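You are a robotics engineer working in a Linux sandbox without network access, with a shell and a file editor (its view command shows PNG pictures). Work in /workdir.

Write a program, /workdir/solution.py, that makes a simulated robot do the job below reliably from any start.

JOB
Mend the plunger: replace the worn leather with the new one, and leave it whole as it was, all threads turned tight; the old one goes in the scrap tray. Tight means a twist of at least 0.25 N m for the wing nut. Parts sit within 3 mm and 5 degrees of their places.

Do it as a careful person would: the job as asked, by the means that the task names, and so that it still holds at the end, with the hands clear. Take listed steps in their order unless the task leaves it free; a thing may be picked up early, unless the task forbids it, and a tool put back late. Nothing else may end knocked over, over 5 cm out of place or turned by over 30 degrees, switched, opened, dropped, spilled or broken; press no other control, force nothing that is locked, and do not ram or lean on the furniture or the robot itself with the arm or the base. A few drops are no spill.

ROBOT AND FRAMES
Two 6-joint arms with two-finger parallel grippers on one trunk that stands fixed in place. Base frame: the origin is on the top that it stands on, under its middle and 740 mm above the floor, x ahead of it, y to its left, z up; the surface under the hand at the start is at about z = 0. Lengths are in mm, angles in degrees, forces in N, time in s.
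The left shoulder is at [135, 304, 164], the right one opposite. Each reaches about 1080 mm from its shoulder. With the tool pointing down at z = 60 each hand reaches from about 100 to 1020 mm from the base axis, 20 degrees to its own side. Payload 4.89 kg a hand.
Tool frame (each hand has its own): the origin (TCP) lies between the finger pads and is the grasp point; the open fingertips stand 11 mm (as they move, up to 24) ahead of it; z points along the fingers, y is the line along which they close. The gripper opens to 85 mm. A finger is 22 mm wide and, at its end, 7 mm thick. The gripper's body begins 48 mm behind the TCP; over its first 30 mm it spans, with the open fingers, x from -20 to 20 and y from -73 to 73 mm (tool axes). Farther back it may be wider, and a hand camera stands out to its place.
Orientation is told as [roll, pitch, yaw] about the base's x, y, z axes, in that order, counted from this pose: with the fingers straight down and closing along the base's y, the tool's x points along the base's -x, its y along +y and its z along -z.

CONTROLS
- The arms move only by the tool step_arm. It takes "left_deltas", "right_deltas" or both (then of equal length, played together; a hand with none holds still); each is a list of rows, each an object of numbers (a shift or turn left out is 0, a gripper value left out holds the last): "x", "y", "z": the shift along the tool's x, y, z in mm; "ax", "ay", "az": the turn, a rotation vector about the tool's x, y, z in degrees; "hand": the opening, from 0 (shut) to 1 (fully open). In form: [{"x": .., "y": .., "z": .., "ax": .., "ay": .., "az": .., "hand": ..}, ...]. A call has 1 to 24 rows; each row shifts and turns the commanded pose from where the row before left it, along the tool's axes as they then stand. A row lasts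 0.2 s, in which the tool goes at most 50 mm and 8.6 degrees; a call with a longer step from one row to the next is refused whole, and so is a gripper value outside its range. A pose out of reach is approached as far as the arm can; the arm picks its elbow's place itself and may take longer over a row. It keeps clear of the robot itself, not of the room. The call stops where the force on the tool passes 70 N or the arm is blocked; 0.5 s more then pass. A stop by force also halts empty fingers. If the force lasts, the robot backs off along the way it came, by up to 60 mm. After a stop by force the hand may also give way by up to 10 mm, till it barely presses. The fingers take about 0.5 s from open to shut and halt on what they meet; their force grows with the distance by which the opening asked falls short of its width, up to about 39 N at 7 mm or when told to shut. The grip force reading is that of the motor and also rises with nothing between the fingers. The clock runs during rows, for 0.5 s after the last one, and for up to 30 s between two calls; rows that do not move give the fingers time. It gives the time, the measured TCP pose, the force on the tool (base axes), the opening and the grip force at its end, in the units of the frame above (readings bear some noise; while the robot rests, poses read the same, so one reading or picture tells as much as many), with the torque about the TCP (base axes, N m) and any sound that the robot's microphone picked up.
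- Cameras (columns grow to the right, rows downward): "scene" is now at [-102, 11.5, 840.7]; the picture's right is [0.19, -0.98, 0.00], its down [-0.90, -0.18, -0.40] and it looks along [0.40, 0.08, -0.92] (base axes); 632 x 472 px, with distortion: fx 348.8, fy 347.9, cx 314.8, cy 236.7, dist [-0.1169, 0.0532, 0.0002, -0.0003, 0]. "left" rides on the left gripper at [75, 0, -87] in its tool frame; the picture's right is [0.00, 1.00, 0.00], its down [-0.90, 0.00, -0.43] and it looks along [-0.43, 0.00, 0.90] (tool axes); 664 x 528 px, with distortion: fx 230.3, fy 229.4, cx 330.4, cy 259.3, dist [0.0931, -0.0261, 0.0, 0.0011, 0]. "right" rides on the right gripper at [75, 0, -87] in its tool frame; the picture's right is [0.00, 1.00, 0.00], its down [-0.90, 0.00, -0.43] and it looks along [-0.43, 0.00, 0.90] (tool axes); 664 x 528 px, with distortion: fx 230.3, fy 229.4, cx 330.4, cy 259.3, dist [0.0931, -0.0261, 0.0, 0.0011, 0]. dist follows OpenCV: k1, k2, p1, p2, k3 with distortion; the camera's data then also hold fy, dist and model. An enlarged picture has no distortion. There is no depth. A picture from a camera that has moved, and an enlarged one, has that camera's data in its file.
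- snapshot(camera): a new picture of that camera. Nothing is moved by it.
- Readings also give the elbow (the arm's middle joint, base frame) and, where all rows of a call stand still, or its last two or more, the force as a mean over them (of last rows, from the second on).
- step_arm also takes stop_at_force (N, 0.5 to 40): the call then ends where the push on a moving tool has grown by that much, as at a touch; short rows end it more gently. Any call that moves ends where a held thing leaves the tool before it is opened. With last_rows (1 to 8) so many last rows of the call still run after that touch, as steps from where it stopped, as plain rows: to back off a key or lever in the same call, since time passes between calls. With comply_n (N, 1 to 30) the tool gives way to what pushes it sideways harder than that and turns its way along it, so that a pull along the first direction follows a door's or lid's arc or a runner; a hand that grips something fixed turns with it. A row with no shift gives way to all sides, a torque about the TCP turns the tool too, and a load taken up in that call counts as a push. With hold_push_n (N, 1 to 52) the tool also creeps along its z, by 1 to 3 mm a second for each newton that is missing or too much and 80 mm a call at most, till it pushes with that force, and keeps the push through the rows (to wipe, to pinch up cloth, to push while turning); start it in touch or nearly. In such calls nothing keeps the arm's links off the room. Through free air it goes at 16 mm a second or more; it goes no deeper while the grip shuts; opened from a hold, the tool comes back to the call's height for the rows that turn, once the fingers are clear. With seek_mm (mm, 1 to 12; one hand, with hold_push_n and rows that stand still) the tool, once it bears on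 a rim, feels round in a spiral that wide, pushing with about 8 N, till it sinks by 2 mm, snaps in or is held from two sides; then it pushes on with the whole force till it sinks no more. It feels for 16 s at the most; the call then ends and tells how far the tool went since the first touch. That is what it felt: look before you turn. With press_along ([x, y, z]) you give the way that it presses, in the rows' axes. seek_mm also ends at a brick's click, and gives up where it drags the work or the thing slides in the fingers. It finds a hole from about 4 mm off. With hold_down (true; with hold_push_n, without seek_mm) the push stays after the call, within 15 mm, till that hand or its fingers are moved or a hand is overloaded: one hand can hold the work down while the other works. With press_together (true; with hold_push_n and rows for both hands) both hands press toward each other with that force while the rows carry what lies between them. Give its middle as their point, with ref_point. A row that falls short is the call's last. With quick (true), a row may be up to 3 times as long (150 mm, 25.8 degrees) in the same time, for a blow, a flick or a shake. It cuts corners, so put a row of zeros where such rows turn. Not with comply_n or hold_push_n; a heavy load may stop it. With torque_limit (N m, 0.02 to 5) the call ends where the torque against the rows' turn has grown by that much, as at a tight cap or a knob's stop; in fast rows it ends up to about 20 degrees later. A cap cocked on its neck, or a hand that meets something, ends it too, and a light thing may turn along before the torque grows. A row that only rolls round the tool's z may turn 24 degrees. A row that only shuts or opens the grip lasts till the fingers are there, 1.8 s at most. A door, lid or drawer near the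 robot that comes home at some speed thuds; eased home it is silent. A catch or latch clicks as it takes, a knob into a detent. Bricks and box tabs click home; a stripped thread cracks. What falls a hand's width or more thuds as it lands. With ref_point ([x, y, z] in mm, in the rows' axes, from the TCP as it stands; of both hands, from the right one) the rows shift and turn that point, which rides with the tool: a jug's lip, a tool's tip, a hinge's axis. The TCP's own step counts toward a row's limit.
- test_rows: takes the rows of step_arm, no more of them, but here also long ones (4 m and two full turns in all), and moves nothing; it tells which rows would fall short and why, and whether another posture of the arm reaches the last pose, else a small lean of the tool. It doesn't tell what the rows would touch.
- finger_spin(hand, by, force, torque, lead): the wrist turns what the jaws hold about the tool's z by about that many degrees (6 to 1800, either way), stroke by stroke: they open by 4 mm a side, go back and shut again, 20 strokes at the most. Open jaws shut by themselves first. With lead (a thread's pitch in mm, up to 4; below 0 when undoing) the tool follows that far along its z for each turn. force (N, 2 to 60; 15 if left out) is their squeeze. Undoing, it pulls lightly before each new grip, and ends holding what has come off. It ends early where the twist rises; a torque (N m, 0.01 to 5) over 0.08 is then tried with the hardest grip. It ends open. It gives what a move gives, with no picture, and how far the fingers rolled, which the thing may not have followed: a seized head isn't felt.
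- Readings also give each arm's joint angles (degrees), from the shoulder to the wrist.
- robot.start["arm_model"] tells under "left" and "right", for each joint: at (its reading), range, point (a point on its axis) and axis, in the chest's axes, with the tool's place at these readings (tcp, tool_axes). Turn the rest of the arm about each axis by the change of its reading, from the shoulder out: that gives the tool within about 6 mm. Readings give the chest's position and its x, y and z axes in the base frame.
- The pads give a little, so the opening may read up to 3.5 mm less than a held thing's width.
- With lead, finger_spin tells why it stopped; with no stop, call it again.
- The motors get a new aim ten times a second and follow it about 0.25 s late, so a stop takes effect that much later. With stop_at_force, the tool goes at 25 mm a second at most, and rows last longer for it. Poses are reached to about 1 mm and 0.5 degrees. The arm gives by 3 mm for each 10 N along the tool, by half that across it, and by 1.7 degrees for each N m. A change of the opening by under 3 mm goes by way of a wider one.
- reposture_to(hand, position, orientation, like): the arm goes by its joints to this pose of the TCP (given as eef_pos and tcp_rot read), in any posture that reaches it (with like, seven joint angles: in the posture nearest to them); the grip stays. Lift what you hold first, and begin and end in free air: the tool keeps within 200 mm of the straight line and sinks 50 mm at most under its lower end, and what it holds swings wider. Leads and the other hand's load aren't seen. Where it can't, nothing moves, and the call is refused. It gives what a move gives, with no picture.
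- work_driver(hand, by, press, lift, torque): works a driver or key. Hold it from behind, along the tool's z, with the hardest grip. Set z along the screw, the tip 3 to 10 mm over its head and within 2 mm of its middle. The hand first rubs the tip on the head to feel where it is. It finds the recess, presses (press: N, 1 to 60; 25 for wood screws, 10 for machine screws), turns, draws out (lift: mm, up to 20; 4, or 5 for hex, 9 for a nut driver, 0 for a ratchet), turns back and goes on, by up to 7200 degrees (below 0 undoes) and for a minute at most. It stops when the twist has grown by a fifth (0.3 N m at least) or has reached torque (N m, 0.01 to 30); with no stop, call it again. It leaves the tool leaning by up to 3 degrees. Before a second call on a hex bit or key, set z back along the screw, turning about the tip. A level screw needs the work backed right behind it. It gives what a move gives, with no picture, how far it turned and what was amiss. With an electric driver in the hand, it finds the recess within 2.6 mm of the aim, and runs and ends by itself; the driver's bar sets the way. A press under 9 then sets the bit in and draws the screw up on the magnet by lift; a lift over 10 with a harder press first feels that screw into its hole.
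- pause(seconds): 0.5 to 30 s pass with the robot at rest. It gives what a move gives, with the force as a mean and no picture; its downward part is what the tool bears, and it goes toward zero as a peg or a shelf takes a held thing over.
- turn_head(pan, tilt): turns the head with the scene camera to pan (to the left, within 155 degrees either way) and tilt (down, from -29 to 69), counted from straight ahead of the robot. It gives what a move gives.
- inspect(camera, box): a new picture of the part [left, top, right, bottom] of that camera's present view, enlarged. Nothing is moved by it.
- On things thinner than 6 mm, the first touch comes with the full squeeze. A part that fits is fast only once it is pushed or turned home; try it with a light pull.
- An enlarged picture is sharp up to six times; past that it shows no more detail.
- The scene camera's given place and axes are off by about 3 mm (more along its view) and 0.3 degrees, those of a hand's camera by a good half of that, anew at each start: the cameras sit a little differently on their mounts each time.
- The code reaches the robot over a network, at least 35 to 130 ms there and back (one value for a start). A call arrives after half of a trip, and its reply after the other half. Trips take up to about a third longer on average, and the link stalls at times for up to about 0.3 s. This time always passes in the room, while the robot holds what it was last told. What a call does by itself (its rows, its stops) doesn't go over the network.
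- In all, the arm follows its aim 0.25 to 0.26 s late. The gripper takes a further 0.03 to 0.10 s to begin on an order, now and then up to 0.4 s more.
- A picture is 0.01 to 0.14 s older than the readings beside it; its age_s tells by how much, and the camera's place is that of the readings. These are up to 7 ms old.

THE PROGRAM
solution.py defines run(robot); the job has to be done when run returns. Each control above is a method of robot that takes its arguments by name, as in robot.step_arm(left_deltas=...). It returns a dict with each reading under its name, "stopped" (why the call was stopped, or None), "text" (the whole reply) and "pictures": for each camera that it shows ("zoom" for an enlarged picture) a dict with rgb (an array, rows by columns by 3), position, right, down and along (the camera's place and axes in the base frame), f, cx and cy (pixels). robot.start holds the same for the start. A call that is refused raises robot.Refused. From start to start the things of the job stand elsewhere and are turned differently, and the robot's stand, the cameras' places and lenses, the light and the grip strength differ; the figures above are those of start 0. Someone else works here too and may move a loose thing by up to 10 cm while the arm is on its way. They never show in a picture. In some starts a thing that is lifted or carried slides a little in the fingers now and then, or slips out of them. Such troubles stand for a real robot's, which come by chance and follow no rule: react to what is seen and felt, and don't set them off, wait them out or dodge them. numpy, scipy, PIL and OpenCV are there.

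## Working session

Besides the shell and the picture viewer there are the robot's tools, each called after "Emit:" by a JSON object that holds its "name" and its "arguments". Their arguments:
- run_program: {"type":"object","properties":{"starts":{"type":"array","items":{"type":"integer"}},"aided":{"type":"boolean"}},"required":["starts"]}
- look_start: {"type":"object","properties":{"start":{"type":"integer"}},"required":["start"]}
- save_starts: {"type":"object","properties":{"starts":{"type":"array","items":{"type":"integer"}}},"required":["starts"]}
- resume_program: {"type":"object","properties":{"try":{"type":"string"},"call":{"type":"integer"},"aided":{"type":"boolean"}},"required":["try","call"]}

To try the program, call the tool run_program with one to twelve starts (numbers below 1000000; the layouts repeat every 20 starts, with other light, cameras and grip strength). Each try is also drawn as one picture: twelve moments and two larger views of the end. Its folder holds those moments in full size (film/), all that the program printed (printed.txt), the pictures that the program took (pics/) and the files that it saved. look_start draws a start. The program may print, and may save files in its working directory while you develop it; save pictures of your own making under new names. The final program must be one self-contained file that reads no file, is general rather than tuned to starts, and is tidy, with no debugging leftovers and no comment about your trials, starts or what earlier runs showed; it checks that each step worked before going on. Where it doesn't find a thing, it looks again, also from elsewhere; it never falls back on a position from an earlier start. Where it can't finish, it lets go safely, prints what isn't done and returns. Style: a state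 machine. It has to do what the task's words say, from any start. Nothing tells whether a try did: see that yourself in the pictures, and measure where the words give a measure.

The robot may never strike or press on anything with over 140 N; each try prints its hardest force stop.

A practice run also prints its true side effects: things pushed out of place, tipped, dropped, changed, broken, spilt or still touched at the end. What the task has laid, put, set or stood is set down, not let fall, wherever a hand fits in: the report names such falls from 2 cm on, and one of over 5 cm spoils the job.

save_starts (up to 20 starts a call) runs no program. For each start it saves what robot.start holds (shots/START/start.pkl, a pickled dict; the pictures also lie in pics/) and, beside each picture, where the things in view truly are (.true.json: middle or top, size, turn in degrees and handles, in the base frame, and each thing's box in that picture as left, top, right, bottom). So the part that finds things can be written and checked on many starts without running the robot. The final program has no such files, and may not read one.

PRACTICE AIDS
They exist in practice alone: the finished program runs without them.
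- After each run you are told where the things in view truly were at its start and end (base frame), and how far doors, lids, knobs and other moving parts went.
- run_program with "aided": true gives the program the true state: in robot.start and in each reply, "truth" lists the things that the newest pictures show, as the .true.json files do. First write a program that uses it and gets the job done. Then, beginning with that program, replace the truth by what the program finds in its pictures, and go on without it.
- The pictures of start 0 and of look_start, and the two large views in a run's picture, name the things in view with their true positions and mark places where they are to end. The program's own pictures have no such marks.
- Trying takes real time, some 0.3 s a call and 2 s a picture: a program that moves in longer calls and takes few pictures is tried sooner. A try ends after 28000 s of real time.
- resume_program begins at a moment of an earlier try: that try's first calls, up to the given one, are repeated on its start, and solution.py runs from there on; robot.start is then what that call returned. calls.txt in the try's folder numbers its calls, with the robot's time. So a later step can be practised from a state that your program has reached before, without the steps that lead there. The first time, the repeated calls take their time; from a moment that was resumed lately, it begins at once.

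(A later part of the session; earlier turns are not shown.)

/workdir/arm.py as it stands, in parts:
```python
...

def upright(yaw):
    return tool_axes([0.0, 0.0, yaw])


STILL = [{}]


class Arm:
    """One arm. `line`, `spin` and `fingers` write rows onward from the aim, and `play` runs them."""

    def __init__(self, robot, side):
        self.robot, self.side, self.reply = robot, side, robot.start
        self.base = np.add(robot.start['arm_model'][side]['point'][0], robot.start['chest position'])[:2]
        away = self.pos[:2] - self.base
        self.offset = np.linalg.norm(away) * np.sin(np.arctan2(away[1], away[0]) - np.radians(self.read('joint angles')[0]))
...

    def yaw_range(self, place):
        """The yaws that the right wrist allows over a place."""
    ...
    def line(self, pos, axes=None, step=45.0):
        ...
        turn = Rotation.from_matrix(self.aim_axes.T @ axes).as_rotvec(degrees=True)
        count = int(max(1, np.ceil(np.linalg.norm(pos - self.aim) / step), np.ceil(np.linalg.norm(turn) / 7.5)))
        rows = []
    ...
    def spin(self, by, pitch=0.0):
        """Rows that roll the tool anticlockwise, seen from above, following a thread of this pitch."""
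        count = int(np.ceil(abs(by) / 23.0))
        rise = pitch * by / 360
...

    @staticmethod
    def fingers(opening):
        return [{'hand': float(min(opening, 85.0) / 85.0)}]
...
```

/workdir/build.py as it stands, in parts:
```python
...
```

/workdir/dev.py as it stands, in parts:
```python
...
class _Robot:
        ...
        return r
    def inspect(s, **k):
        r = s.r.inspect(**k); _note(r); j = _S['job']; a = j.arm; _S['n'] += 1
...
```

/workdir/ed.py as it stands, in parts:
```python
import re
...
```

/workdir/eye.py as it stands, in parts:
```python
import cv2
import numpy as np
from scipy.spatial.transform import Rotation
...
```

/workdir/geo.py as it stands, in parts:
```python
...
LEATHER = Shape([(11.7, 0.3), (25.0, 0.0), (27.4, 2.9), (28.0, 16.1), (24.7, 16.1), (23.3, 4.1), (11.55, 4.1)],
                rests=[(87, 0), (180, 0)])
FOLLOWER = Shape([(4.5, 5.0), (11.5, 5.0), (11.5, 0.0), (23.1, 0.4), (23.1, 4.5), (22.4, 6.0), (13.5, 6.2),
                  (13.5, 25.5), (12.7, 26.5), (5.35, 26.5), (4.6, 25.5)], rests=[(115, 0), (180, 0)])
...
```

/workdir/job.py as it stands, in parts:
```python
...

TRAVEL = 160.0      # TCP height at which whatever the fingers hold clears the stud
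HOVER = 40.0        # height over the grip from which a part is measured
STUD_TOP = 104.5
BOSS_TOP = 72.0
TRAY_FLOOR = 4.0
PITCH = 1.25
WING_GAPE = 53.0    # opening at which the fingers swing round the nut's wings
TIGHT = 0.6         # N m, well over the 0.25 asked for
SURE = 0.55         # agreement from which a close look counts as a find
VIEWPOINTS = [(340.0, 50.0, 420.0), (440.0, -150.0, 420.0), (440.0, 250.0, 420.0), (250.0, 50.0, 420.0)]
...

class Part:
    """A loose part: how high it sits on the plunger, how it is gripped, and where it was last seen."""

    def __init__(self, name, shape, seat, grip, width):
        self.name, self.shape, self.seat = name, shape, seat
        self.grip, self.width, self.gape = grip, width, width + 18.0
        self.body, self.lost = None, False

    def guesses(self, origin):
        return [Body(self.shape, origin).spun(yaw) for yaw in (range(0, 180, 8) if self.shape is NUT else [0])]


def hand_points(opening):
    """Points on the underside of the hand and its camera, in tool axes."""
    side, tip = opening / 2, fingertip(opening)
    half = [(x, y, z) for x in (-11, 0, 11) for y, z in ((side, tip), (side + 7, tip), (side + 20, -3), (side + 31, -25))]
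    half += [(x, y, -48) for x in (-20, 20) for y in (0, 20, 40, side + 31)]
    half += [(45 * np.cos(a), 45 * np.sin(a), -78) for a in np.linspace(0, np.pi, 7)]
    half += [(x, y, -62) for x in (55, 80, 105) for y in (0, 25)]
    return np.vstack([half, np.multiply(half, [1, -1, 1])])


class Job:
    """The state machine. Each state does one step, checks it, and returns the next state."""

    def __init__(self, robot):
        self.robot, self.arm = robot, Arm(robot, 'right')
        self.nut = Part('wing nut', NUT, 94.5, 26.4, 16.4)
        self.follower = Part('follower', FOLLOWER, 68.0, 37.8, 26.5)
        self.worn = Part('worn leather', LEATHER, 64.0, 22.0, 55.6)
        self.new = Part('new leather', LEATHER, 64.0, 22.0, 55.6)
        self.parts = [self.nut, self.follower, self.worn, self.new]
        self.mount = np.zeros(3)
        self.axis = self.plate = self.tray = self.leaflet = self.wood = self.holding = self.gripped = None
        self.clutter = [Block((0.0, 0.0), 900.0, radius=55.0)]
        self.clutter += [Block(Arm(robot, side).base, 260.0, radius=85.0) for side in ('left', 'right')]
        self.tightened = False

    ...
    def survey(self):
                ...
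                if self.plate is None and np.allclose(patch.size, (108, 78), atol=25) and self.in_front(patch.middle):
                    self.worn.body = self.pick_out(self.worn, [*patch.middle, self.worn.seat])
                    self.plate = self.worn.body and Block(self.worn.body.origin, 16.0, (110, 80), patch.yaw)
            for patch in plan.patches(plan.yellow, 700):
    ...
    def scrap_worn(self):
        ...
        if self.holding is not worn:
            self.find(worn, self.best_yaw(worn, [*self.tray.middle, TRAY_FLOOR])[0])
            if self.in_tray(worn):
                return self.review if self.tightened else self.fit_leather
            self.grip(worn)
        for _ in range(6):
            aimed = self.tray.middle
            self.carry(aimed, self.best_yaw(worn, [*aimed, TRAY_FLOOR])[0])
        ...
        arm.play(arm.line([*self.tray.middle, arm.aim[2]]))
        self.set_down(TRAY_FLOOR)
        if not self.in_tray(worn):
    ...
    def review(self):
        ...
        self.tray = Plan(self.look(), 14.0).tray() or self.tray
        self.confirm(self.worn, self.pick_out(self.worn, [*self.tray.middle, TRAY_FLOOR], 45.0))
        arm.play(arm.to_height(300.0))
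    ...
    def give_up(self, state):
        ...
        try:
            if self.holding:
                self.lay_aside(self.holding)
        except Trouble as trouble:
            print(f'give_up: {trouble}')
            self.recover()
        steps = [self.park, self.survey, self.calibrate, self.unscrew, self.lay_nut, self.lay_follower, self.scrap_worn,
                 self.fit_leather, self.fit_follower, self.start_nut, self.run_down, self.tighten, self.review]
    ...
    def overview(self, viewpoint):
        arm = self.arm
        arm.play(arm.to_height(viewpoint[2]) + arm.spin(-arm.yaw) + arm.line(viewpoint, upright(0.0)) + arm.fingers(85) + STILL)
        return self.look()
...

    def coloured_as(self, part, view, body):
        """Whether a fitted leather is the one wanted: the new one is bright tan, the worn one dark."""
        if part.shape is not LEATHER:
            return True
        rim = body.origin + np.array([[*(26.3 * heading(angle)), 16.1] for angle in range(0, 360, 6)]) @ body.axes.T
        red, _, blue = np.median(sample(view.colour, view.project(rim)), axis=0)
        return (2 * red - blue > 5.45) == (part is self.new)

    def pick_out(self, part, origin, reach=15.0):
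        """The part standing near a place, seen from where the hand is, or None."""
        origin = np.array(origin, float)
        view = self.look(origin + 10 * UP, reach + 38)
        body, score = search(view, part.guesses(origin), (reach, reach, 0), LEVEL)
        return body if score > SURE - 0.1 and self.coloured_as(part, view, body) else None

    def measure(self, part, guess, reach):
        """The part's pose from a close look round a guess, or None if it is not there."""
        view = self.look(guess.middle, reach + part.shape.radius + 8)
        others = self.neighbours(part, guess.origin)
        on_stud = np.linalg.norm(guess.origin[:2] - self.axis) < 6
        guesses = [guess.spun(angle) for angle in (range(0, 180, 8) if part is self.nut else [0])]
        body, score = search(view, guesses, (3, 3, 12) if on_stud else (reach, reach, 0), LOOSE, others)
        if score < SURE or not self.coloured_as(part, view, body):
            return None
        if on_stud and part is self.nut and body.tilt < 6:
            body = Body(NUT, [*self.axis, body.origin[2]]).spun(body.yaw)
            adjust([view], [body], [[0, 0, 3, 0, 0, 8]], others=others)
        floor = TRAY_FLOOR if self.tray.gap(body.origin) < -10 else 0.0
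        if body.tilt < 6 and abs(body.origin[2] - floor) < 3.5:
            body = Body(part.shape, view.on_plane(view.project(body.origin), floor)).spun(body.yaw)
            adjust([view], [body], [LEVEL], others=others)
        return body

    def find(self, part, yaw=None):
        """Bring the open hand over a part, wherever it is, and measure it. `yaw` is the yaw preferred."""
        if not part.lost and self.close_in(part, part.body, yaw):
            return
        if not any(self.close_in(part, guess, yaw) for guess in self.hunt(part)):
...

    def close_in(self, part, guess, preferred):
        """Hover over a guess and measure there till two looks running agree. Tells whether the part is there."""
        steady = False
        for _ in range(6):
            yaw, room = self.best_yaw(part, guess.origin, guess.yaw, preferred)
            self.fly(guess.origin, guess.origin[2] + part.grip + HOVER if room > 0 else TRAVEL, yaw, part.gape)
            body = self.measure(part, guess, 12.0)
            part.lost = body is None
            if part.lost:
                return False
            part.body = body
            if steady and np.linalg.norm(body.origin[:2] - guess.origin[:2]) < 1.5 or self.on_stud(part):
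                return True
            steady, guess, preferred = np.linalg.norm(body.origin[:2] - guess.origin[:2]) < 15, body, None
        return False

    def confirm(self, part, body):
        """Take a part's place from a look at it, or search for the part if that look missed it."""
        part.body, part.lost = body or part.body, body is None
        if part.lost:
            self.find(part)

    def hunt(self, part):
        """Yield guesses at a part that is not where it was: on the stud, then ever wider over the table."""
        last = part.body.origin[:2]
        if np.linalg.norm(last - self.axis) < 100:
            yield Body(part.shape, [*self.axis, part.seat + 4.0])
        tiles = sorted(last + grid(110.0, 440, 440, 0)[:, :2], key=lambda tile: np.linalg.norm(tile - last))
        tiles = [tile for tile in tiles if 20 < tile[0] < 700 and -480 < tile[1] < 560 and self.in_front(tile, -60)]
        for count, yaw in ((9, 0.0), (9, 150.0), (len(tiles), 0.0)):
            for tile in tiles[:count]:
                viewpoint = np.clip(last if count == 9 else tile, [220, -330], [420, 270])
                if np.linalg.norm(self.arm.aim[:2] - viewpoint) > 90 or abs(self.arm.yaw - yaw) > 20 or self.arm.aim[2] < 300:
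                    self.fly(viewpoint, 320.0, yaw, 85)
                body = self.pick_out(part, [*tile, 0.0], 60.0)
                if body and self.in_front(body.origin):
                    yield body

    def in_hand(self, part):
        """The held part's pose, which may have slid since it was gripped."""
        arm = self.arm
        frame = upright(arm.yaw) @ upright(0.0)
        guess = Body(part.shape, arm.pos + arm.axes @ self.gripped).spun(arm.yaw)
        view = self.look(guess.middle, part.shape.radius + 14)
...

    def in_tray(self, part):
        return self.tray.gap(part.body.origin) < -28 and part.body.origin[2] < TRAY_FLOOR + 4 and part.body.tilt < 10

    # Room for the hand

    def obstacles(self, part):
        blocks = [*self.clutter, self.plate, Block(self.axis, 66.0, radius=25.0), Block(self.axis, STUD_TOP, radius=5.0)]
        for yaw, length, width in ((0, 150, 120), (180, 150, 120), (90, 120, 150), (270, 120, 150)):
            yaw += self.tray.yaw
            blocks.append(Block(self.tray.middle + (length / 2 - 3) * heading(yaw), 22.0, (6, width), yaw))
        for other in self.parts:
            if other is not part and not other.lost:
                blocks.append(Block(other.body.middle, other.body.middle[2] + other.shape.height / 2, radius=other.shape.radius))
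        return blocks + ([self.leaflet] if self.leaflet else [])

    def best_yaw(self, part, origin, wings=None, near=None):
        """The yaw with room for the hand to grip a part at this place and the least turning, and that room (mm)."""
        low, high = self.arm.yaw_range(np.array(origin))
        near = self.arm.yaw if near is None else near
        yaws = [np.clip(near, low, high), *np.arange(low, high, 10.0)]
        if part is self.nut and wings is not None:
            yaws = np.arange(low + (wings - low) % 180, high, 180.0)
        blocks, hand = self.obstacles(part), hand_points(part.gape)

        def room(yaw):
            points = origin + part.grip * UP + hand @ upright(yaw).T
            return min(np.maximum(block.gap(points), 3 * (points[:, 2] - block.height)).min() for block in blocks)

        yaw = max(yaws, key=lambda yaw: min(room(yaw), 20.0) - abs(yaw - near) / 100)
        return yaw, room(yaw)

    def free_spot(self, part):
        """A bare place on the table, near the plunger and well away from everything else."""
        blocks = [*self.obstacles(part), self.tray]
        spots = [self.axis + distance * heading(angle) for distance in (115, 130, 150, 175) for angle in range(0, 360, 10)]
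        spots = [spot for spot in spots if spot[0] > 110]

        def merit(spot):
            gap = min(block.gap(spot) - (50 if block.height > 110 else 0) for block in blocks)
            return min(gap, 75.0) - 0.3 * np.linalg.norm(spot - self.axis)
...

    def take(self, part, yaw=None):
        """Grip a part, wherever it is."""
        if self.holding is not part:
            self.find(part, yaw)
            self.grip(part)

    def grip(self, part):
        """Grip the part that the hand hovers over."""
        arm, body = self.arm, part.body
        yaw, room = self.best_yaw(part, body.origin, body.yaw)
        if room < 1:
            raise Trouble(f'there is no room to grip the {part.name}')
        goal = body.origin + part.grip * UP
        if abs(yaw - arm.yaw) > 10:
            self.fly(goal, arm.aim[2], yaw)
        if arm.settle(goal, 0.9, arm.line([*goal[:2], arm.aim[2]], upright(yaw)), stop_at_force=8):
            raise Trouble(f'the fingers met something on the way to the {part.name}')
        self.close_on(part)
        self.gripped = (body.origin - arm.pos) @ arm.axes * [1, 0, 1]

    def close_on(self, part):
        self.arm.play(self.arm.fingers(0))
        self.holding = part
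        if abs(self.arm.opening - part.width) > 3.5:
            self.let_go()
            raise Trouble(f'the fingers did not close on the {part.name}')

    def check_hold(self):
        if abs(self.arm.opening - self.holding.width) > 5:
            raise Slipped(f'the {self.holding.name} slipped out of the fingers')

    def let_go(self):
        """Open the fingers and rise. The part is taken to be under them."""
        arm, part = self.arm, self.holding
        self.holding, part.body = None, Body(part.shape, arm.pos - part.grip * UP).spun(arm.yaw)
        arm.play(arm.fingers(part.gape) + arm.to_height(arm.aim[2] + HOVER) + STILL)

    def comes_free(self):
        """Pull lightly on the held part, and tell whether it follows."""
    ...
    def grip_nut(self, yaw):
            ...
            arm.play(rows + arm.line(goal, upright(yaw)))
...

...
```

View /workdir/tmp/m.jpg

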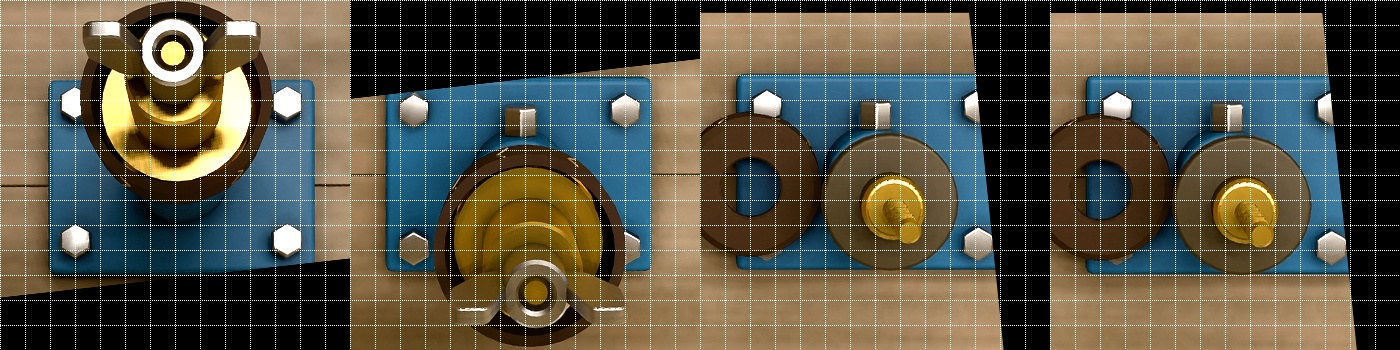

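```bash
cd /workdir; python - <<'E'
from ed import F
f=F('geo.py'); f.rep("],\n                rests=[(87, 0), (180, 0)])","],\n                rests=[(180, 0)])"); f.save()
f=F('eye.py'); f.rep("import cv2\n","import copy\n\nimport cv2\n"); f.save()

f=F('arm.py')
f.rep('''def upright(yaw):
    return tool_axes([0.0, 0.0, yaw])


STILL = [{}]
''','''def upright(yaw):
    return tool_axes([0.0, 0.0, yaw])


def leaned(yaw, lean):
    """Tool axes with the wrist leaned toward the yaw, which raises the camera."""
    return upright(yaw) @ turned([0.0, lean, 0.0])


STILL = [{}]
TRAVEL = 160.0      # TCP height at which whatever the fingers hold clears the stud
WRIST = 242.0       # from the TCP back to the wrist's middle
REACH = 875.0       # from the arm's foot out to the wrist, at the travel height
''')
f.rep("self.robot, self.side, self.reply = robot, side, robot.start\n","self.robot, self.side, self.reply, self.stride = robot, side, robot.start, 1.0\n")
f.sub('yaw_range','''
    def swing(self, place):
        """The first joint's angle that brings the wrist over a place."""
        x, y = np.moveaxis(place[..., :2] - self.base, -1, 0)
        return np.degrees(np.arctan2(y, x) - np.arcsin(np.clip(self.offset / np.hypot(x, y), -1, 1)))

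    def yaw_range(self, place):
        """The yaws that the right wrist allows over a place."""
        return self.swing(place) - 170, self.swing(place) + 170

    def wrist_joints(self, pos, axes):
        """The middles of the three wrist joints for a pose of the tool."""
        last = pos - WRIST * axes[:, 2]
        angle = np.radians(self.swing(last))
        across = np.stack([-np.sin(angle), np.cos(angle), 0 * angle], -1)
        middle = last - 100 * unit(np.cross(axes[:, 2], across))
        return np.stack([middle - 127 * across, middle, last], -2)
''')
f.rep("count = int(max(1, np.ceil(np.linalg.norm(pos - self.aim) / step), np.ceil(np.linalg.norm(turn) / 7.5)))",
      "count = int(np.ceil(max(np.linalg.norm(pos - self.aim) / step, np.linalg.norm(turn) / 7.5, 1) / self.stride))")
f.rep("count = int(np.ceil(abs(by) / 23.0))","count = int(np.ceil(abs(by) / 23.0 / self.stride))")
f.rep('''    @staticmethod
    def fingers''','''    def route(self, pos, yaw, lean=0.0):
        """Rows to a pose. Unless it is a small step, they lead upright by way of the travel height."""
        axes, rows = leaned(yaw, lean), []
        if np.linalg.norm(pos[:2] - self.aim[:2]) > 15 or abs(yaw - self.yaw) > 20 or axes[:, 2] @ self.aim_axes[:, 2] < 0.99:
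            if self.aim[2] < TRAVEL:
                rows += self.to_height(TRAVEL)
            if self.aim_axes[2, 2] > -0.995:
                rows += self.line(self.aim - WRIST * self.aim_axes[:, 2] * [1, 1, 0], upright(self.yaw))
            over = np.array([*(pos - WRIST * axes[:, 2])[:2], max(TRAVEL, pos[2])])
            rows += self.spin(np.clip(self.yaw, *self.yaw_range(over)) - self.yaw) + self.line(over) + self.spin(yaw - self.yaw)
            if lean:
                rows += self.line([*pos[:2], over[2]], axes)
        return rows + self.line(pos, axes)

    def reaches(self, pos, yaw, lean=0.0):
        """Whether the arm can follow the route to a pose."""
        trial = copy.copy(self)
        trial.stride = 10.0
        try:
            return 'would fall short' not in self.robot.test_rows(**{f'{self.side}_deltas': trial.route(pos, yaw, lean)})['text']
        except self.robot.Refused:
            return False

    @staticmethod
    def fingers''')
f.save()

f=F('job.py')
f.rep("TRAVEL = 160.0      # TCP height at which whatever the fingers hold clears the stud\n","")
f.rep("TRAY_FLOOR = 4.0\n","TRAY_FLOOR = 4.0\nPLATE_TOP = 8.0\n")
f.rep("SURE = 0.55 ","STEEPEST = 65.0     # lean of the hand at which a part can still be set down\nSURE = 0.55 ")
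s=f.s; a=s.index('class Part:'); b=s.index('def hand_points')
f.s=s[:a]+'''class Part:
    """A loose part: how high it sits on the plunger, how it is gripped, and where it was last seen.

    Upright, it is gripped `width` wide with the TCP `grip` over its underside. Tipped over, it is gripped by its
    widest place: `rim` gives the height and the width there.
    """

    def __init__(self, name, shape, seat, grip, width, rim, bright):
        self.name, self.shape, self.seat, self.bright = name, shape, seat, bright
        self.grip, self.width, self.gape, self.rim = grip, width, width + 18.0, rim
        self.body, self.lost = None, False

    def guesses(self, foot, tilt=0, roll=0):
        yaws = range(0, 360, 10) if tilt % 180 else range(0, 180, 8) if self.shape is NUT else [0]
        lying = turned([tilt, 0, 0]) @ turned(roll * UP)
        return [Body(self.shape, foot, turned(yaw * UP) @ lying).put(foot) for yaw in yaws]


class Grip:
    """A way to grip a part as it lies. Set down with the hand at `release`, the part has the tilt `left`."""

    def __init__(self, part, yaw, lean=0.0, lift=0.0):
        body, axis = part.body, part.body.axes[:, 2]
        self.yaw, self.lean, self.lift, self.axes = yaw, lean, lift, leaned(yaw, lean)
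        height, self.width = part.rim if body.tilt > 45 else (part.grip - fingertip(part.width) + 8, part.width)
        tip = fingertip(self.width)
        self.goal = body.origin + height * axis - (tip - 8) * self.axes[:, 2]
        lowest = self.goal[2] + tip * self.axes[2, 2] - 11 * abs(self.axes[2, 0])
        self.goal[2] += max(0.0, body.foot[2] + 1.2 - lowest) + lift
        tilt = wrap(np.degrees(np.arctan2(-axis[:2] @ heading(yaw), axis[2])) - 90) + 90
        falls_upright = 77 if part.shape is LEATHER else 55 if part.shape is FOLLOWER else 33
        rests = [rest for rest, _ in part.shape.rests if lean + tilt - max(rest, falls_upright) <= STEEPEST]
        self.left = rests[0] if rests else body.tilt
        self.release = np.clip(lean + tilt - self.left, -30.0, STEEPEST) if rests else lean


'''+s[b:]
f.rep('''        self.nut = Part('wing nut', NUT, 94.5, 26.4, 16.4)
        self.follower = Part('follower', FOLLOWER, 68.0, 37.8, 26.5)
        self.worn = Part('worn leather', LEATHER, 64.0, 22.0, 55.6)
        self.new = Part('new leather', LEATHER, 64.0, 22.0, 55.6)
''','''        self.nut = Part('wing nut', NUT, 94.5, 26.4, 16.4, (16.0, 41.8), bright=False)
        self.follower = Part('follower', FOLLOWER, 68.0, 37.8, 26.5, (2.5, 46.0), bright=True)
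        self.worn = Part('worn leather', LEATHER, 64.0, 22.0, 55.6, (10.0, 55.6), bright=False)
        self.new = Part('new leather', LEATHER, 64.0, 22.0, 55.6, (10.0, 55.6), bright=True)
''')
f.rep("self.wood = self.holding = self.gripped = None\n","self.wood = None\n        self.holding = self.held = self.width = self.release = None\n")
f.rep("Block(self.worn.body.origin, 16.0, (110, 80), patch.yaw)","Block(self.worn.body.origin, PLATE_TOP, (110, 80), patch.yaw)")
f.rep('''            self.grip(worn)
        for _ in range(6):''','''            self.grip(worn)
        self.take(worn)
        for _ in range(6):''')
f.rep("self.confirm(self.worn, self.pick_out(self.worn, [*self.tray.middle, TRAY_FLOOR], 45.0))","self.confirm(self.worn, self.pick_out(self.worn, [*self.tray.middle, TRAY_FLOOR], 45.0, LEATHER.rests))")
f.sub('coloured_as','''
    def coloured_as(self, part, view, body):
        """Whether a fit has the part's colour: the follower and the new leather are bright yellow, the others dull."""
        points = part.shape.hull
        if part.shape is LEATHER and body.tilt < 45:
            points = np.array([[*(26.3 * heading(angle)), 16.1] for angle in range(0, 360, 6)])
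        elif self.at_stud(body.foot):
            return True
        red, _, blue = np.median(sample(view.colour, view.project(body.origin + points @ body.axes.T)), axis=0)
        return (2 * red - blue > 5.45) == part.bright

    def recognise(self, part, view, foot, rests, reaches, freedom, least):
        """The part in whichever of these ways of lying fits the view best near a place, or None."""
        others = self.neighbours(part, foot)
        fits = [search(view, part.guesses(foot, *rest), reaches, freedom, others) for rest in rests]
        for body, score in sorted(fits, key=lambda fit: -fit[1]):
            faint = 0.1 if part is self.nut and body.tilt > 45 else 0.0
            if score > least - faint and self.coloured_as(part, view, body):
                return body
        return None
''')
f.sub('pick_out','''
    def pick_out(self, part, foot, reach=15.0, rests=((0, 0),)):
        """The part near a place, seen from where the hand is, or None."""
        foot = np.array(foot)
        return self.recognise(part, self.look(foot + 8 * UP, reach + 38), foot, rests, (reach, reach, 0), LEVEL, SURE - 0.1)
''')
f.sub('measure','''
    def measure(self, part, guess, reach):
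        """The part's pose from a close look round a guess, or None if it is not there."""
        view, foot = self.look(guess.middle, reach + part.shape.radius + 8), guess.foot
        rests, reaches = part.shape.rests, (reach, reach, 6 if min(self.plate.gap(foot), self.tray.gap(foot)) < 25 else 0)
        if self.at_stud(foot):
            play = 9 if part.shape is LEATHER else 3
            rests, reaches = [rest for rest in rests if rest[0] % 180 == 0], (play, play, 12)
        body = self.recognise(part, view, foot, rests, reaches, LOOSE, SURE)
        if body is None:
            return None
        others = self.neighbours(part, foot)
        if part is self.nut and self.at_stud(body.foot) and body.tilt < 6:
            body = Body(NUT, [*self.axis, body.origin[2]]).spun(body.yaw)
            adjust([view], [body], [[0, 0, 3, 0, 0, 8]], others=others)
        floor = PLATE_TOP if self.plate.gap(body.foot) < 0 else TRAY_FLOOR if self.tray.gap(body.foot) < 0 else 0.0
        if abs(body.foot[2] - floor) < 3.5:
            body = Body(part.shape, body.origin).spun(body.yaw) if body.tilt < 6 else body
            body = body.put(view.on_plane(view.project(body.foot), floor))
            adjust([view], [body], [LEVEL], others=others)
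        return body
''')
f.sub('close_in','''
    def close_in(self, part, guess, preferred):
        """Hover over a guess and measure there till two looks running agree. Tells whether the part is there."""
        steady = False
        for _ in range(6):
            self.hover(part, guess, preferred)
            body = self.measure(part, guess, 12.0)
            part.lost = body is None
            if part.lost:
                return False
            part.body, moved = body, np.linalg.norm(body.foot[:2] - guess.foot[:2])
            if steady and moved < 1.5 or self.on_stud(part):
                return True
            steady, guess, preferred = moved < 15, body, None
        return False

    def hover(self, part, body, preferred):
        """Bring the open hand over a part, or as near to that as there is room and reach for."""
        yaw, room = self.best_yaw(part, body.foot, body.yaw, preferred)
        places = [body.foot + (part.grip + HOVER) * UP] if room > 0 else []
        places += [np.array([*(body.foot[:2] * (1 - share) + self.axis * share), TRAVEL]) for share in (0, 0.2, 0.4, 0.6, 1)]
        place = next((place for place in places[:-1] if self.arm.reaches(place, yaw)), places[-1])
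        self.fly(place, place[2], yaw, part.gape)
''')
f.sub('hunt','''
    def hunt(self, part):
        """Yield guesses at a part that is not where it was: on the stud, then ever wider over the table."""
        last = part.body.foot[:2]
        if np.linalg.norm(last - self.axis) < 100:
            yield Body(part.shape, [*self.axis, part.seat + 4.0])
        tiles = sorted(last + grid(110.0, 440, 440, 0)[:, :2], key=lambda tile: np.linalg.norm(tile - last))
        tiles = [tile for tile in tiles if -30 < tile[0] < 700 and -480 < tile[1] < 560 and self.in_front(tile, -60)]
        for near, yaw in ((True, 0.0), (True, 150.0), (False, 0.0)):
            for tile in tiles[:9] if near else tiles:
                viewpoint = np.clip(last if near else tile, [220, -330], [420, 270])
                if np.linalg.norm(self.arm.aim[:2] - viewpoint) > 90 or abs(self.arm.yaw - yaw) > 20 or self.arm.aim[2] < 300:
                    self.fly(viewpoint, 320.0, yaw, 85)
                body = self.pick_out(part, [*tile, 0.0], 60.0, part.shape.rests)
                if body and self.in_front(body.foot, -10) and all(
                        np.linalg.norm(other.middle - body.middle) > 15 for other in self.neighbours(part, body.foot)):
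                    yield body
''')
f.rep("guess = Body(part.shape, arm.pos + arm.axes @ self.gripped).spun(arm.yaw)","guess = Body(part.shape, self.carried().origin).spun(arm.yaw)")
f.sub('on_stud','''
    def carried(self):
        """The held part, if it is still in the fingers as it was gripped."""
        return Body(self.held.shape, self.arm.pos + self.arm.axes @ self.held.origin, self.arm.axes @ self.held.axes)

    def at_stud(self, foot):
        return self.axis is not None and np.linalg.norm(foot[:2] - self.axis) < 10 and 50 < foot[2] < STUD_TOP + 4

    def on_stud(self, part):
        return self.at_stud((self.carried() if part is self.holding else part.body).foot)
''')
f.sub('in_tray','''
    def in_tray(self, part):
        body = part.body
        return self.tray.gap(body.foot) < -28 and body.foot[2] < TRAY_FLOOR + 4 and abs(wrap(body.tilt, 180)) < 10
''')
f.sub('obstacles','''
    def obstacles(self, part):
        blocks = [*self.clutter, self.plate, Block(self.axis, 66.0, radius=28.0), Block(self.axis, STUD_TOP, radius=5.0)]
        blocks.append(Block(self.axis + [900, 0], 900.0, (1000, 3000)))
        for along, across in ((43, 28), (43, -28), (-43, 28), (-43, -28)):
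            bolt = self.axis + along * heading(self.plate.yaw) + across * heading(self.plate.yaw + 90)
            blocks.append(Block(bolt, 14.0, radius=8.0))
        for yaw, length, width in ((0, 150, 120), (180, 150, 120), (90, 120, 150), (270, 120, 150)):
            yaw += self.tray.yaw
            blocks.append(Block(self.tray.middle + (length / 2 - 3) * heading(yaw), 22.0, (6, width), yaw))
        for other in self.parts:
            if other is not part and not other.lost:
                body = other.body
                blocks.append(Block(body.middle, 2 * body.middle[2] - body.foot[2], radius=other.shape.radius))
        for back in range(0, 100, 20) if self.leaflet else ():
            yaw = self.leaflet.yaw
            blocks.append(Block(self.leaflet.middle + back * heading(yaw), 2.5 * (back + 28), self.leaflet.size, yaw))
        return blocks

    def room(self, blocks, goal, axes, opening):
        """How far (mm) the hand keeps from the blocks with the TCP at a goal, or at each of several.

        A leaning hand brings the wrist low, so that is counted too.
        """
        hand, joints = hand_points(opening), self.arm.wrist_joints(goal, axes)
        points, radii = goal[..., None, :] + hand @ axes.T, np.zeros(len(hand))
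        if axes[2, 2] > -0.99:
            flange = goal[..., None, :] - np.outer([120, 170], axes[:, 2])
            points, radii = np.concatenate([points, flange, joints], -2), np.r_[radii, 48, 48, 70, 70, 70]
        under = points[..., 2] - radii
        room = np.min([np.maximum(block.gap(points) - radii, 3 * (under - block.height)) for block in blocks], axis=(0, -1))
        over_table = 3 * np.delete(under, np.flatnonzero(hand[:, 2] > 0), -1).min(-1)
        return np.min([room, over_table, REACH - np.linalg.norm(joints[..., 2, :2] - self.arm.base, axis=-1)], axis=0)
''')
f.sub('best_yaw','''
    def best_yaw(self, part, foot, wings=None, near=None):
        """The yaw with room for the hand to grip a part that stands here and the least turning, and that room (mm)."""
        foot, blocks = np.array(foot), self.obstacles(part)
        low, high = self.arm.yaw_range(foot)
        near = self.arm.yaw if near is None else near
        yaws = [np.clip(near, low, high), *np.arange(low, high, 10.0)]
        if part is self.nut and wings is not None:
            yaws = np.arange(low + (wings - low) % 180, high, 180.0)
        rooms = {yaw: self.room(blocks, foot + part.grip * UP, upright(yaw), part.gape) for yaw in yaws}
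        return max(rooms.items(), key=lambda item: min(item[1], 20.0) - abs(item[0] - near) / 100)

    def awkward_grips(self, part):
        """The grips with room for a part that is tipped or hemmed in, those first that leave it least tilted."""
        body, blocks = part.body, self.obstacles(part)
        low, high = self.arm.yaw_range(body.foot)
        yaws, leans, lifts = np.arange(low, high, 10.0), range(-40, 41, 10), (0.0, 4.0)
        if 45 < body.tilt < 150:
            lying = np.degrees(np.arctan2(body.axes[1, 2], body.axes[0, 2]))
            yaws, lifts = np.arange(low + (lying - low) % 180, high, 180.0), [0.0]
            leans = (-10, 0, 10) if part is self.nut else leans
        elif part is self.nut:
            yaws = np.arange(low + (body.yaw - low) % 180, high, 180.0)
        merits = {}
        for grip in (Grip(part, yaw, lean, lift) for yaw in yaws for lean in leans for lift in lifts):
            room = self.room(blocks, grip.goal, grip.axes, grip.width + 14)
            if room > 1:
                merits[grip] = min(room, 15.0) - 0.3 * grip.left - 0.05 * (abs(grip.lean) + abs(grip.release)) - grip.lift
        return sorted(merits, key=merits.get, reverse=True)

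    def work_spot(self, part, z):
        """A bare place and a yaw at which the hand can set the held part down with the lean that rights it."""
        blocks, choices = self.obstacles(part), []
        spots = grid(30.0, 180, 420, 0) + [300, -30, z]
        bare = np.min([block.gap(spots) - (30 if block.height > 110 else 0) for block in [*blocks, self.tray]], axis=0)
        for yaw in range(-150, 240, 15):
            room = np.minimum(self.room(blocks, spots, leaned(yaw, self.release), self.width + 18), bare - 55)
            merits = np.minimum(room, 20.0) - 0.02 * np.linalg.norm(spots[:, :2] - self.axis, axis=1)
            choices += [(merit, spot, yaw) for merit, spot in zip(merits[room > 3], spots[room > 3])]
        for _, spot, yaw in sorted(choices, key=lambda choice: -choice[0])[:150]:
            if self.arm.reaches(spot, yaw, self.release):
                return spot, yaw
        raise Trouble(f'there is no place to stand the {part.name} up')
''')
f.sub('fly','''
    def fly(self, place, z, yaw, opening=None, lean=0.0):
        """Bring the hand to a height over a place."""
        arm, goal = self.arm, np.array([*place[:2], z])
        rows = arm.fingers(opening) if opening is not None and abs(opening - arm.opening) > 3 else []
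        arm.play(rows + arm.route(goal, yaw if lean else np.clip(yaw, *arm.yaw_range(goal)), lean) + STILL * 2)
''')
f.sub('take','''
    def take(self, part, yaw=None):
        """Grip a part squarely, wherever it is and however it lies."""
        for _ in range(5):
            if self.holding is not part:
                self.find(part, yaw)
                self.grip(part)
            if self.release is None:
                return
            self.stand_up(part)
        raise Trouble(f'the {part.name} does not stay upright')
''')
f.sub('grip','''
    def grip(self, part):
        """Grip the part that the hand hovers over: squarely if it can, else so as to stand it up elsewhere."""
        arm, body = self.arm, part.body
        yaw, room = self.best_yaw(part, body.foot, body.yaw)
        grip = Grip(part, yaw)
        square = body.tilt < 12 and room > 1 and arm.reaches(grip.goal, yaw)
        if not square:
            grip = next((grip for grip in self.awkward_grips(part)[:150] if arm.reaches(grip.goal, grip.yaw, grip.lean)), None)
            if grip is None:
                raise Trouble(f'there is no room to grip the {part.name}')
        if not square or abs(yaw - arm.yaw) > 10 or np.linalg.norm(grip.goal[:2] - arm.aim[:2]) > 15:
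            self.fly(grip.goal, grip.goal[2] + HOVER, grip.yaw, part.gape if square else grip.width + 14, grip.lean)
        if arm.settle(grip.goal, 0.9, arm.line([*grip.goal[:2], arm.aim[2]], grip.axes), stop_at_force=8):
            raise Trouble(f'the fingers met something on the way to the {part.name}')
        self.close_on(part, grip.width, None if square else grip.release)

    def stand_up(self, part):
        """Set a part that is held awkwardly down on a bare spot, leaning the hand so that the part is righted."""
        axes = leaned(0.0, self.release)
        points = np.vstack([self.held.origin + part.shape.hull @ self.held.axes.T, hand_points(self.width)])
        spot, yaw = self.work_spot(part, -(points @ axes[2]).min())
        self.carry(spot, yaw, self.release)
        self.touch_down(spot[2])
        part.body = Body(part.shape, [*part.body.foot[:2], 0.0])
''')
f.sub('close_on','''
    def close_on(self, part, width, release=None):
        arm = self.arm
        arm.play(arm.fingers(0))
        self.holding, self.width, self.release = part, width, release
        self.held = Body(part.shape, (part.body.origin - arm.pos) @ arm.axes * [1, 0, 1], arm.axes.T @ part.body.axes)
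        if abs(arm.opening - width) > 3.5:
            self.let_go()
            raise Trouble(f'the fingers did not close on the {part.name}')
''')
f.rep("if abs(self.arm.opening - self.holding.width) > 5:","if abs(self.arm.opening - self.width) > 5:")
f.sub('let_go','''
    def let_go(self):
        """Open the fingers and rise. The part is taken to be where they held it."""
        arm, part = self.arm, self.holding
        self.holding, part.body = None, self.carried()
        arm.play(arm.fingers(self.width + 18.0) + arm.to_height(arm.aim[2] + HOVER) + STILL)
''')
f.sub('carry','''
    def carry(self, place, yaw, lean=0.0):
        """Lift the held part, gently while it is on the stud, and bring it over a place."""
        arm, part = self.arm, self.holding
        if self.on_stud(part) and arm.play(arm.to_height(STUD_TOP + part.grip + 5), stop_at_force=15):
            raise Trouble(f'the {part.name} catches on the stud')
        self.check_hold()
        self.fly(place, TRAVEL, yaw, lean=lean)
        self.check_hold()
''')
f.sub('set_down','''
    def touch_down(self, rest):
        """Lower the held part till it touches, with the TCP at about this height, and let go."""
        arm = self.arm
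        arm.play(arm.to_height(rest + 28))
        self.check_hold()
        touched = arm.play(arm.to_height(rest + 8, step=5.0) + arm.to_height(rest - 8, step=2.0), stop_at_force=3)
        self.check_hold()
        if not touched or arm.pos[2] > rest + 14:
            raise Trouble(f'the {self.holding.name} did not touch down where it should')
        self.let_go()

    def set_down(self, floor):
        """Set the held part down under the hand, and see that it stands there."""
        part = self.holding
        self.touch_down(floor + part.grip)
        self.confirm(part, self.measure(part, part.body.put([*part.body.foot[:2], floor]), 10.0))
''')
f.rep('''        self.close_on(nut)
        self.gripped = nut.grip * UP
''','''        self.close_on(nut, nut.width)
''')
f.rep("arm.play(arm.to_height(viewpoint[2]) + arm.spin(-arm.yaw) + arm.line(viewpoint, upright(0.0)) + arm.fingers(85) + STILL)","arm.play(arm.to_height(viewpoint[2]) + arm.spin(-arm.yaw) + arm.line(viewpoint, upright(0.0)) + arm.fingers(85) + STILL)")
f.save()
E
python build.py; python -c "import solution"; python -m pyflakes solution.py 2>&1 | head; grep -n "gripped\b" job.py | grep self.gripped; grep -n "fall short" -r runs/018*/printed.txt | head -3 | cut -c1-300; cat x1.py | head -30
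```

```text
python3.13: No module named pyflakes
def run(robot):
    j=Job(robot); j.park(); a=j.arm; f=open('log.txt','w')
    print(robot.start['arm_model']['right'],file=f)
    a.play(a.line([330,100,160],upright(90)))
    shown=set()
    for z in (20,160,300):
        print('z',z,file=f)
        for x in (100,180,260,340,420,500,600):
            line=''
            for y in range(200,601,50):
                d=(np.array([x,y,z])-a.aim)@a.aim_axes
                r=robot.test_rows(right_deltas=[dict(x=d[0],y=d[1],z=d[2])])
                t=r['text']; key=''.join(c for c in t if not c.isdigit())[:90]
                if key not in shown: shown.add(key); print((x,y,z),t[:400],{k:v for k,v in r.items() if k not in('text','pictures')} if len(shown)<3 else '',file=f)
                line+=' %d'%len([1 for k in shown]) if 0 else ' '+str(sorted(shown,key=lambda k:k).index(key) if 0 else hash(key)%97).rjust(2)
            print(x,line,file=f)
    print({hash(k)%97:k for k in shown},file=f)
    f.close()
```

```bash
cd /workdir; python - <<'E'
from ed import F
f=F('job.py')
f.rep('''        self.release = np.clip(lean + tilt - self.left, -30.0, STEEPEST) if rests else lean
''','''        self.release = np.clip(lean + tilt - self.left, -30.0, STEEPEST) if rests else lean
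        self.topple = abs(lean + tilt - self.left - self.release) if rests else 0.0
''')
f.rep('''"""A way to grip a part as it lies. Set down with the hand at `release`, the part has the tilt `left`."""''',
'''"""A way to grip a part as it lies.

    Let go with the hand leaning by `release`, the part settles by the angle `topple` and has the tilt `left`.
    """''')
f.rep("merits[grip] = min(room, 15.0) - 0.3 * grip.left - 0.05 * (abs(grip.lean) + abs(grip.release)) - grip.lift",
      "strain = 0.05 * (abs(grip.lean) + abs(grip.release)) + 0.08 * grip.topple + grip.lift\n                merits[grip] = min(room, 15.0) - 0.3 * grip.left - strain")
f.rep('''            if self.holding:
                self.lay_aside(self.holding)
''','''            if self.holding:
                spot = self.free_spot(self.holding)
                self.carry(spot, self.best_yaw(self.holding, [*spot, 0.0])[0])
                self.arm.play(self.arm.to_height(10.0, step=4.0), stop_at_force=3)
                self.let_go()
''')
f.rep('''            print(f'give_up: {trouble}')
            self.recover()
''','''            print(f'give_up: {trouble}')
        self.recover()
''')
f.save()
s=open('dev.py').read()
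s=s.replace("    def inspect(s, **k):","""    def test_rows(s, **k):
        r = s.r.test_rows(**k)
        if 'every row' not in r['text']: _say('  T', _who(), r['text'][:160].replace('\\n', ' '))
        return r
    def inspect(s, **k):""")
s=s.replace("def run(robot):\n    r = _Robot","""def _wrap_grip(f):
    def _g(s, part, width, release=None):
        if release is not None: _say('G', part.name, 'tilt %.0f' % part.body.tilt, 'lean', s.arm.read('tcp_rot'), 'release %.0f' % release, 'w', width)
        f(s, part, width, release)
        if release is not None: _say('G closed', s.arm.opening)
    return _g
Job.close_on = _wrap_grip(Job.close_on)
def _wrap_stand(f):
    def _g(s, part):
        f(s, part); _say('G stood at', s.arm.pos, 'yaw %.0f' % s.arm.yaw, s.arm.read('joint angles'))
    return _g
Job.stand_up = _wrap_stand(Job.stand_up)
def run(robot):
    r = _Robot""")
open('dev.py','w').write(s)
E
cat > drop.py <<'E'
_rng = np.random.default_rng()
_D = dict(n={})
def _wrap_carry(f):
    def _g(s, place, yaw, lean=0.0):
        a, part = s.arm, s.holding; n = _D['n'].get(part.name, 0)
        if n < 1 and s.release is None:
            _D['n'][part.name] = n + 1
            if s.on_stud(part): a.play(a.to_height(STUD_TOP + part.grip + 5), stop_at_force=15)
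            rows = a.to_height(TRAVEL); far = place[:2] if s.on_stud(part) or np.linalg.norm(a.aim[:2] - s.axis) < 20 else a.aim[:2]
            d = _rng.uniform(8, 32) + (part.shape.radius - 20); p = np.r_[s.axis + d * unit(far - s.axis), TRAVEL]
            rows += a.line(p) + STILL * 2 + a.fingers(part.width + 8) + STILL * 3 + a.fingers(0)
            try: a.play(rows)
            except Slipped: pass
            s.look(); t = _S['truth'][part.name]
            _say('DROP', part.name, 'at', round(d), '->', round(np.linalg.norm(t['centre'][:2] - s.axis)), t['centre'], t['yaw'], t['tilt'])
            raise Slipped('test drop')
        return f(s, place, yaw, lean)
    return _g
Job.carry = _wrap_carry(Job.carry)
def print(*a):
    _say('P', *a)
    if str(a[0]).startswith(('The', 'Not')): _bprint(str(a[0])[:30])
E
cat > lg.sh <<'E'
for d in runs/$1*; do echo "== $d"; grep -E '^(DROP|P |G |Trace|[A-Za-z]*Error)' $d/data/log.txt | grep -v 'test drop' | uniq | cut -c1-130 | sed 's/\.0\b//g; s/  */ /g' | paste -sd'|' ; done
E
python build.py dev drop; python -c "import solution"; rm -rf data
```

```text
(no output)
```

Emit:
{"name": "run_program", "arguments": {"starts": [60], "aided": true}}

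```text
start 60: the program ran to its end; ended at 2019 s after 1094 calls; force stops 0; side effects: none; picture: runs/023_start60/film.png
truly, at the start (base frame, mm): new leather middle [317.0, 287.0, 8.0], turned -13.0 degrees; follower middle [300.0, 150.0, 81.0], turned -90.0 degrees; wing nut middle [300.0, 150.0, 105.0], turned -90.0 degrees; worn leather middle [300.0, 150.0, 72.0], turned -90.0 degrees; scrap tray top [265.0, -115.0, 4.0], turned -115.0 degrees; pump barrel middle [662.0, 580.0, 140.0], turned -55.0 degrees; leaflet middle [552.0, 155.0, 133.0], turned -87.0 degrees; scrap tray middle [265.0, -115.0, 11.0], turned -115.0 degrees
truly, at the end (base frame, mm): new leather middle [317.0, 287.0, 8.0], turned -13.0 degrees; follower middle [323.0, 22.0, 13.0], turned 128.0 degrees; wing nut middle [185.0, 151.0, 11.0], turned 115.0 degrees; worn leather middle [294.0, 144.0, 78.0], turned -71.0 degrees; scrap tray top [265.0, -115.0, 4.0], turned -115.0 degrees; scrap tray middle [265.0, -115.0, 11.0], turned -115.0 degrees; woven grip middle [110.0, -170.0, 28.0], turned -77.0 degrees
Not done:
```

```bash
cd /workdir; bash lg.sh 023; grep -nE '^(  V measure|DROP|G |  T)' runs/023_start60/data/log.txt | cut -c1-170 | head -50
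```

```text
== runs/023_start60
DROP wing nut at 16 -> 88 [212, 147, 7] 105 121|G wing nut tilt 122 lean [0.2, 0.1, 14.9] release 32 w 41.8|G closed 41.9|G stood at [179.5 149.4 64.3] yaw -75 [54.5, 20.3, 0, 127.3, 169.8, 65.8, 134.4]|G wing nut tilt 92 lean [-0.3, -9.9, -74.3] release 65 w 41.8|G closed 40.7|P lay_nut: the part slipped out of the fingers|DROP follower at 18 -> 81 [298, 69, 18] 148 115|G follower tilt 116 lean [0, -0.1, -91.5] release 65 w 46|G closed 46|G stood at [119.5 239.8 64.2] yaw 165 [91.4, 48.2, 0, 77.6, 94.5, 150.3, -55.2]|P scrap_worn: the worn leather is nowhere to be seen|P Not done: scrap worn, fit leather, fit follower, start nut, run down, tighten, review
19:  V measure wing nut [300. 150. 106.] y89 t0.0 true ([300.0, 150.0, 105.0], -90.0, 0)
87:DROP wing nut at 16 -> 88 [212.0, 147.0, 7.0] 105.0 121
95:  V measure wing nut None true ([212.0, 147.0, 7.0], 105.0, 121)
121:  V measure wing nut None true ([212.0, 147.0, 7.0], 105.0, 121)
133:  V measure wing nut [212.6 146.8   7.5] y-76 t122.2 true ([212.0, 147.0, 7.0], 105.0, 121)
139:  V measure wing nut [212.6 146.8   7.5] y-75 t122.4 true ([212.0, 147.0, 7.0], 105.0, 121)
145:  V measure wing nut [212.6 146.8   7.5] y-75 t122.2 true ([212.0, 147.0, 7.0], 105.0, 121)
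151:  V measure wing nut [212.6 146.8   7.5] y-75 t122.4 true ([212.0, 147.0, 7.0], 105.0, 121)
155:G wing nut tilt 122 lean [0.2, 0.1, 14.9] release 32 w 41.8
157:G closed 41.9
162:G stood at [179.5 149.4  64.3] yaw -75 [54.5, 20.3, 0.0, 127.3, 169.8, 65.8, 134.4]
168:  V measure wing nut [180.5 155.3   8.5] y-165 t90.0 true ([181.0, 155.0, 8.0], 14.0, 90)
174:  V measure wing nut [180.3 155.5   8.5] y-165 t92.0 true ([181.0, 155.0, 8.0], 14.0, 90)
179:G wing nut tilt 92 lean [-0.3, -9.9, -74.3] release 65 w 41.8
181:G closed 40.7
201:  V measure wing nut [138.   85.1  10.8] y114 t0.0 true ([138.0, 85.0, 11.0], 115.0, 0)
207:  V measure wing nut [138.   84.8  10.8] y114 t0.0 true ([138.0, 85.0, 11.0], 115.0, 0)
213:  V measure wing nut [138.   84.8  10.8] y114 t0.0 true ([138.0, 85.0, 11.0], 115.0, 0)
219:  V measure wing nut [137.9  84.7  10.8] y114 t0.0 true ([138.0, 85.0, 11.0], 115.0, 0)
230:  V measure wing nut [185.6 150.3  10.8] y115 t0.0 true ([185.0, 151.0, 11.0], 115.0, 0)
234:  V measure follower [300.  150.2  82.1] y-0 t0.3 true ([300.0, 150.0, 81.0], -90.0, 0)
241:DROP follower at 18 -> 81 [298.0, 69.0, 18.0] 148.0 115
250:  V measure follower None true ([298.0, 69.0, 18.0], 148.0, 115)
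267:  V measure follower [297.7  69.7  17.5] y178 t116.0 true ([298.0, 69.0, 18.0], 148.0, 115)
272:  V measure follower [297.9  69.3  17.5] y178 t116.0 true ([298.0, 69.0, 18.0], 148.0, 115)
275:G follower tilt 116 lean [0.0, -0.1, -91.5] release 65 w 46.0
277:G closed 46.0
278:  T reaches<work_spot<stand_up<take<lay_aside<lay_follower right hand would fall short: row 7 (row 7: the arm would meet the robot's body; short by 8.0 mm and 0.0 deg
279:  T reaches<work_spot<stand_up<take<lay_aside<lay_follower right hand would fall short: row 5 (row 5: the arm would meet the robot's body; short by 31.0 mm and 0.0 de
285:G stood at [119.5 239.8  64.2] yaw 165 [91.4, 48.2, 0.0, 77.6, 94.5, 150.3, -55.2]
291:  V measure follower None true ([116.0, 240.0, 13.0], 127.0, 0)
301:  V measure follower [116.5 240.2  13.2] y-0 t0.0 true ([116.0, 240.0, 13.0], 127.0, 0)
306:  V measure follower [116.6 240.   13.2] y-0 t0.0 true ([116.0, 240.0, 13.0], 127.0, 0)
316:  V measure follower [323.   22.2  13.2] y0 t0.0 true ([323.0, 22.0, 13.0], 128.0, 0)
320:  V measure worn leather None true ([294.0, 144.0, 78.0], -71.0, 21)
324:  V measure worn leather None true ([294.0, 144.0, 78.0], -71.0, 21)
332:  V measure worn leather None true ([294.0, 144.0, 78.0], -71.0, 21)
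367:  V measure worn leather None true ([294.0, 144.0, 78.0], -71.0, 21)
402:  V measure worn leather None true ([294.0, 144.0, 78.0], -71.0, 21)
549:  V measure worn leather None true ([294.0, 144.0, 78.0], -71.0, 21)
627:  V measure worn leather None true ([294.0, 144.0, 78.0], -71.0, 21)
635:  V measure worn leather None true ([294.0, 144.0, 78.0], -71.0, 21)
670:  V measure worn leather None true ([294.0, 144.0, 78.0], -71.0, 21)
705:  V measure worn leather None true ([294.0, 144.0, 78.0], -71.0, 21)
852:  V measure worn leather None true ([294.0, 144.0, 78.0], -71.0, 21)
930:  V measure worn leather None true ([294.0, 144.0, 78.0], -71.0, 21)
938:  V measure worn leather None true ([294.0, 144.0, 78.0], -71.0, 21)
973:  V measure worn leather None true ([294.0, 144.0, 78.0], -71.0, 21)
1008:  V measure worn leather None true ([294.0, 144.0, 78.0], -71.0, 21)
1155:  V measure worn leather None true ([294.0, 144.0, 78.0], -71.0, 21)
```

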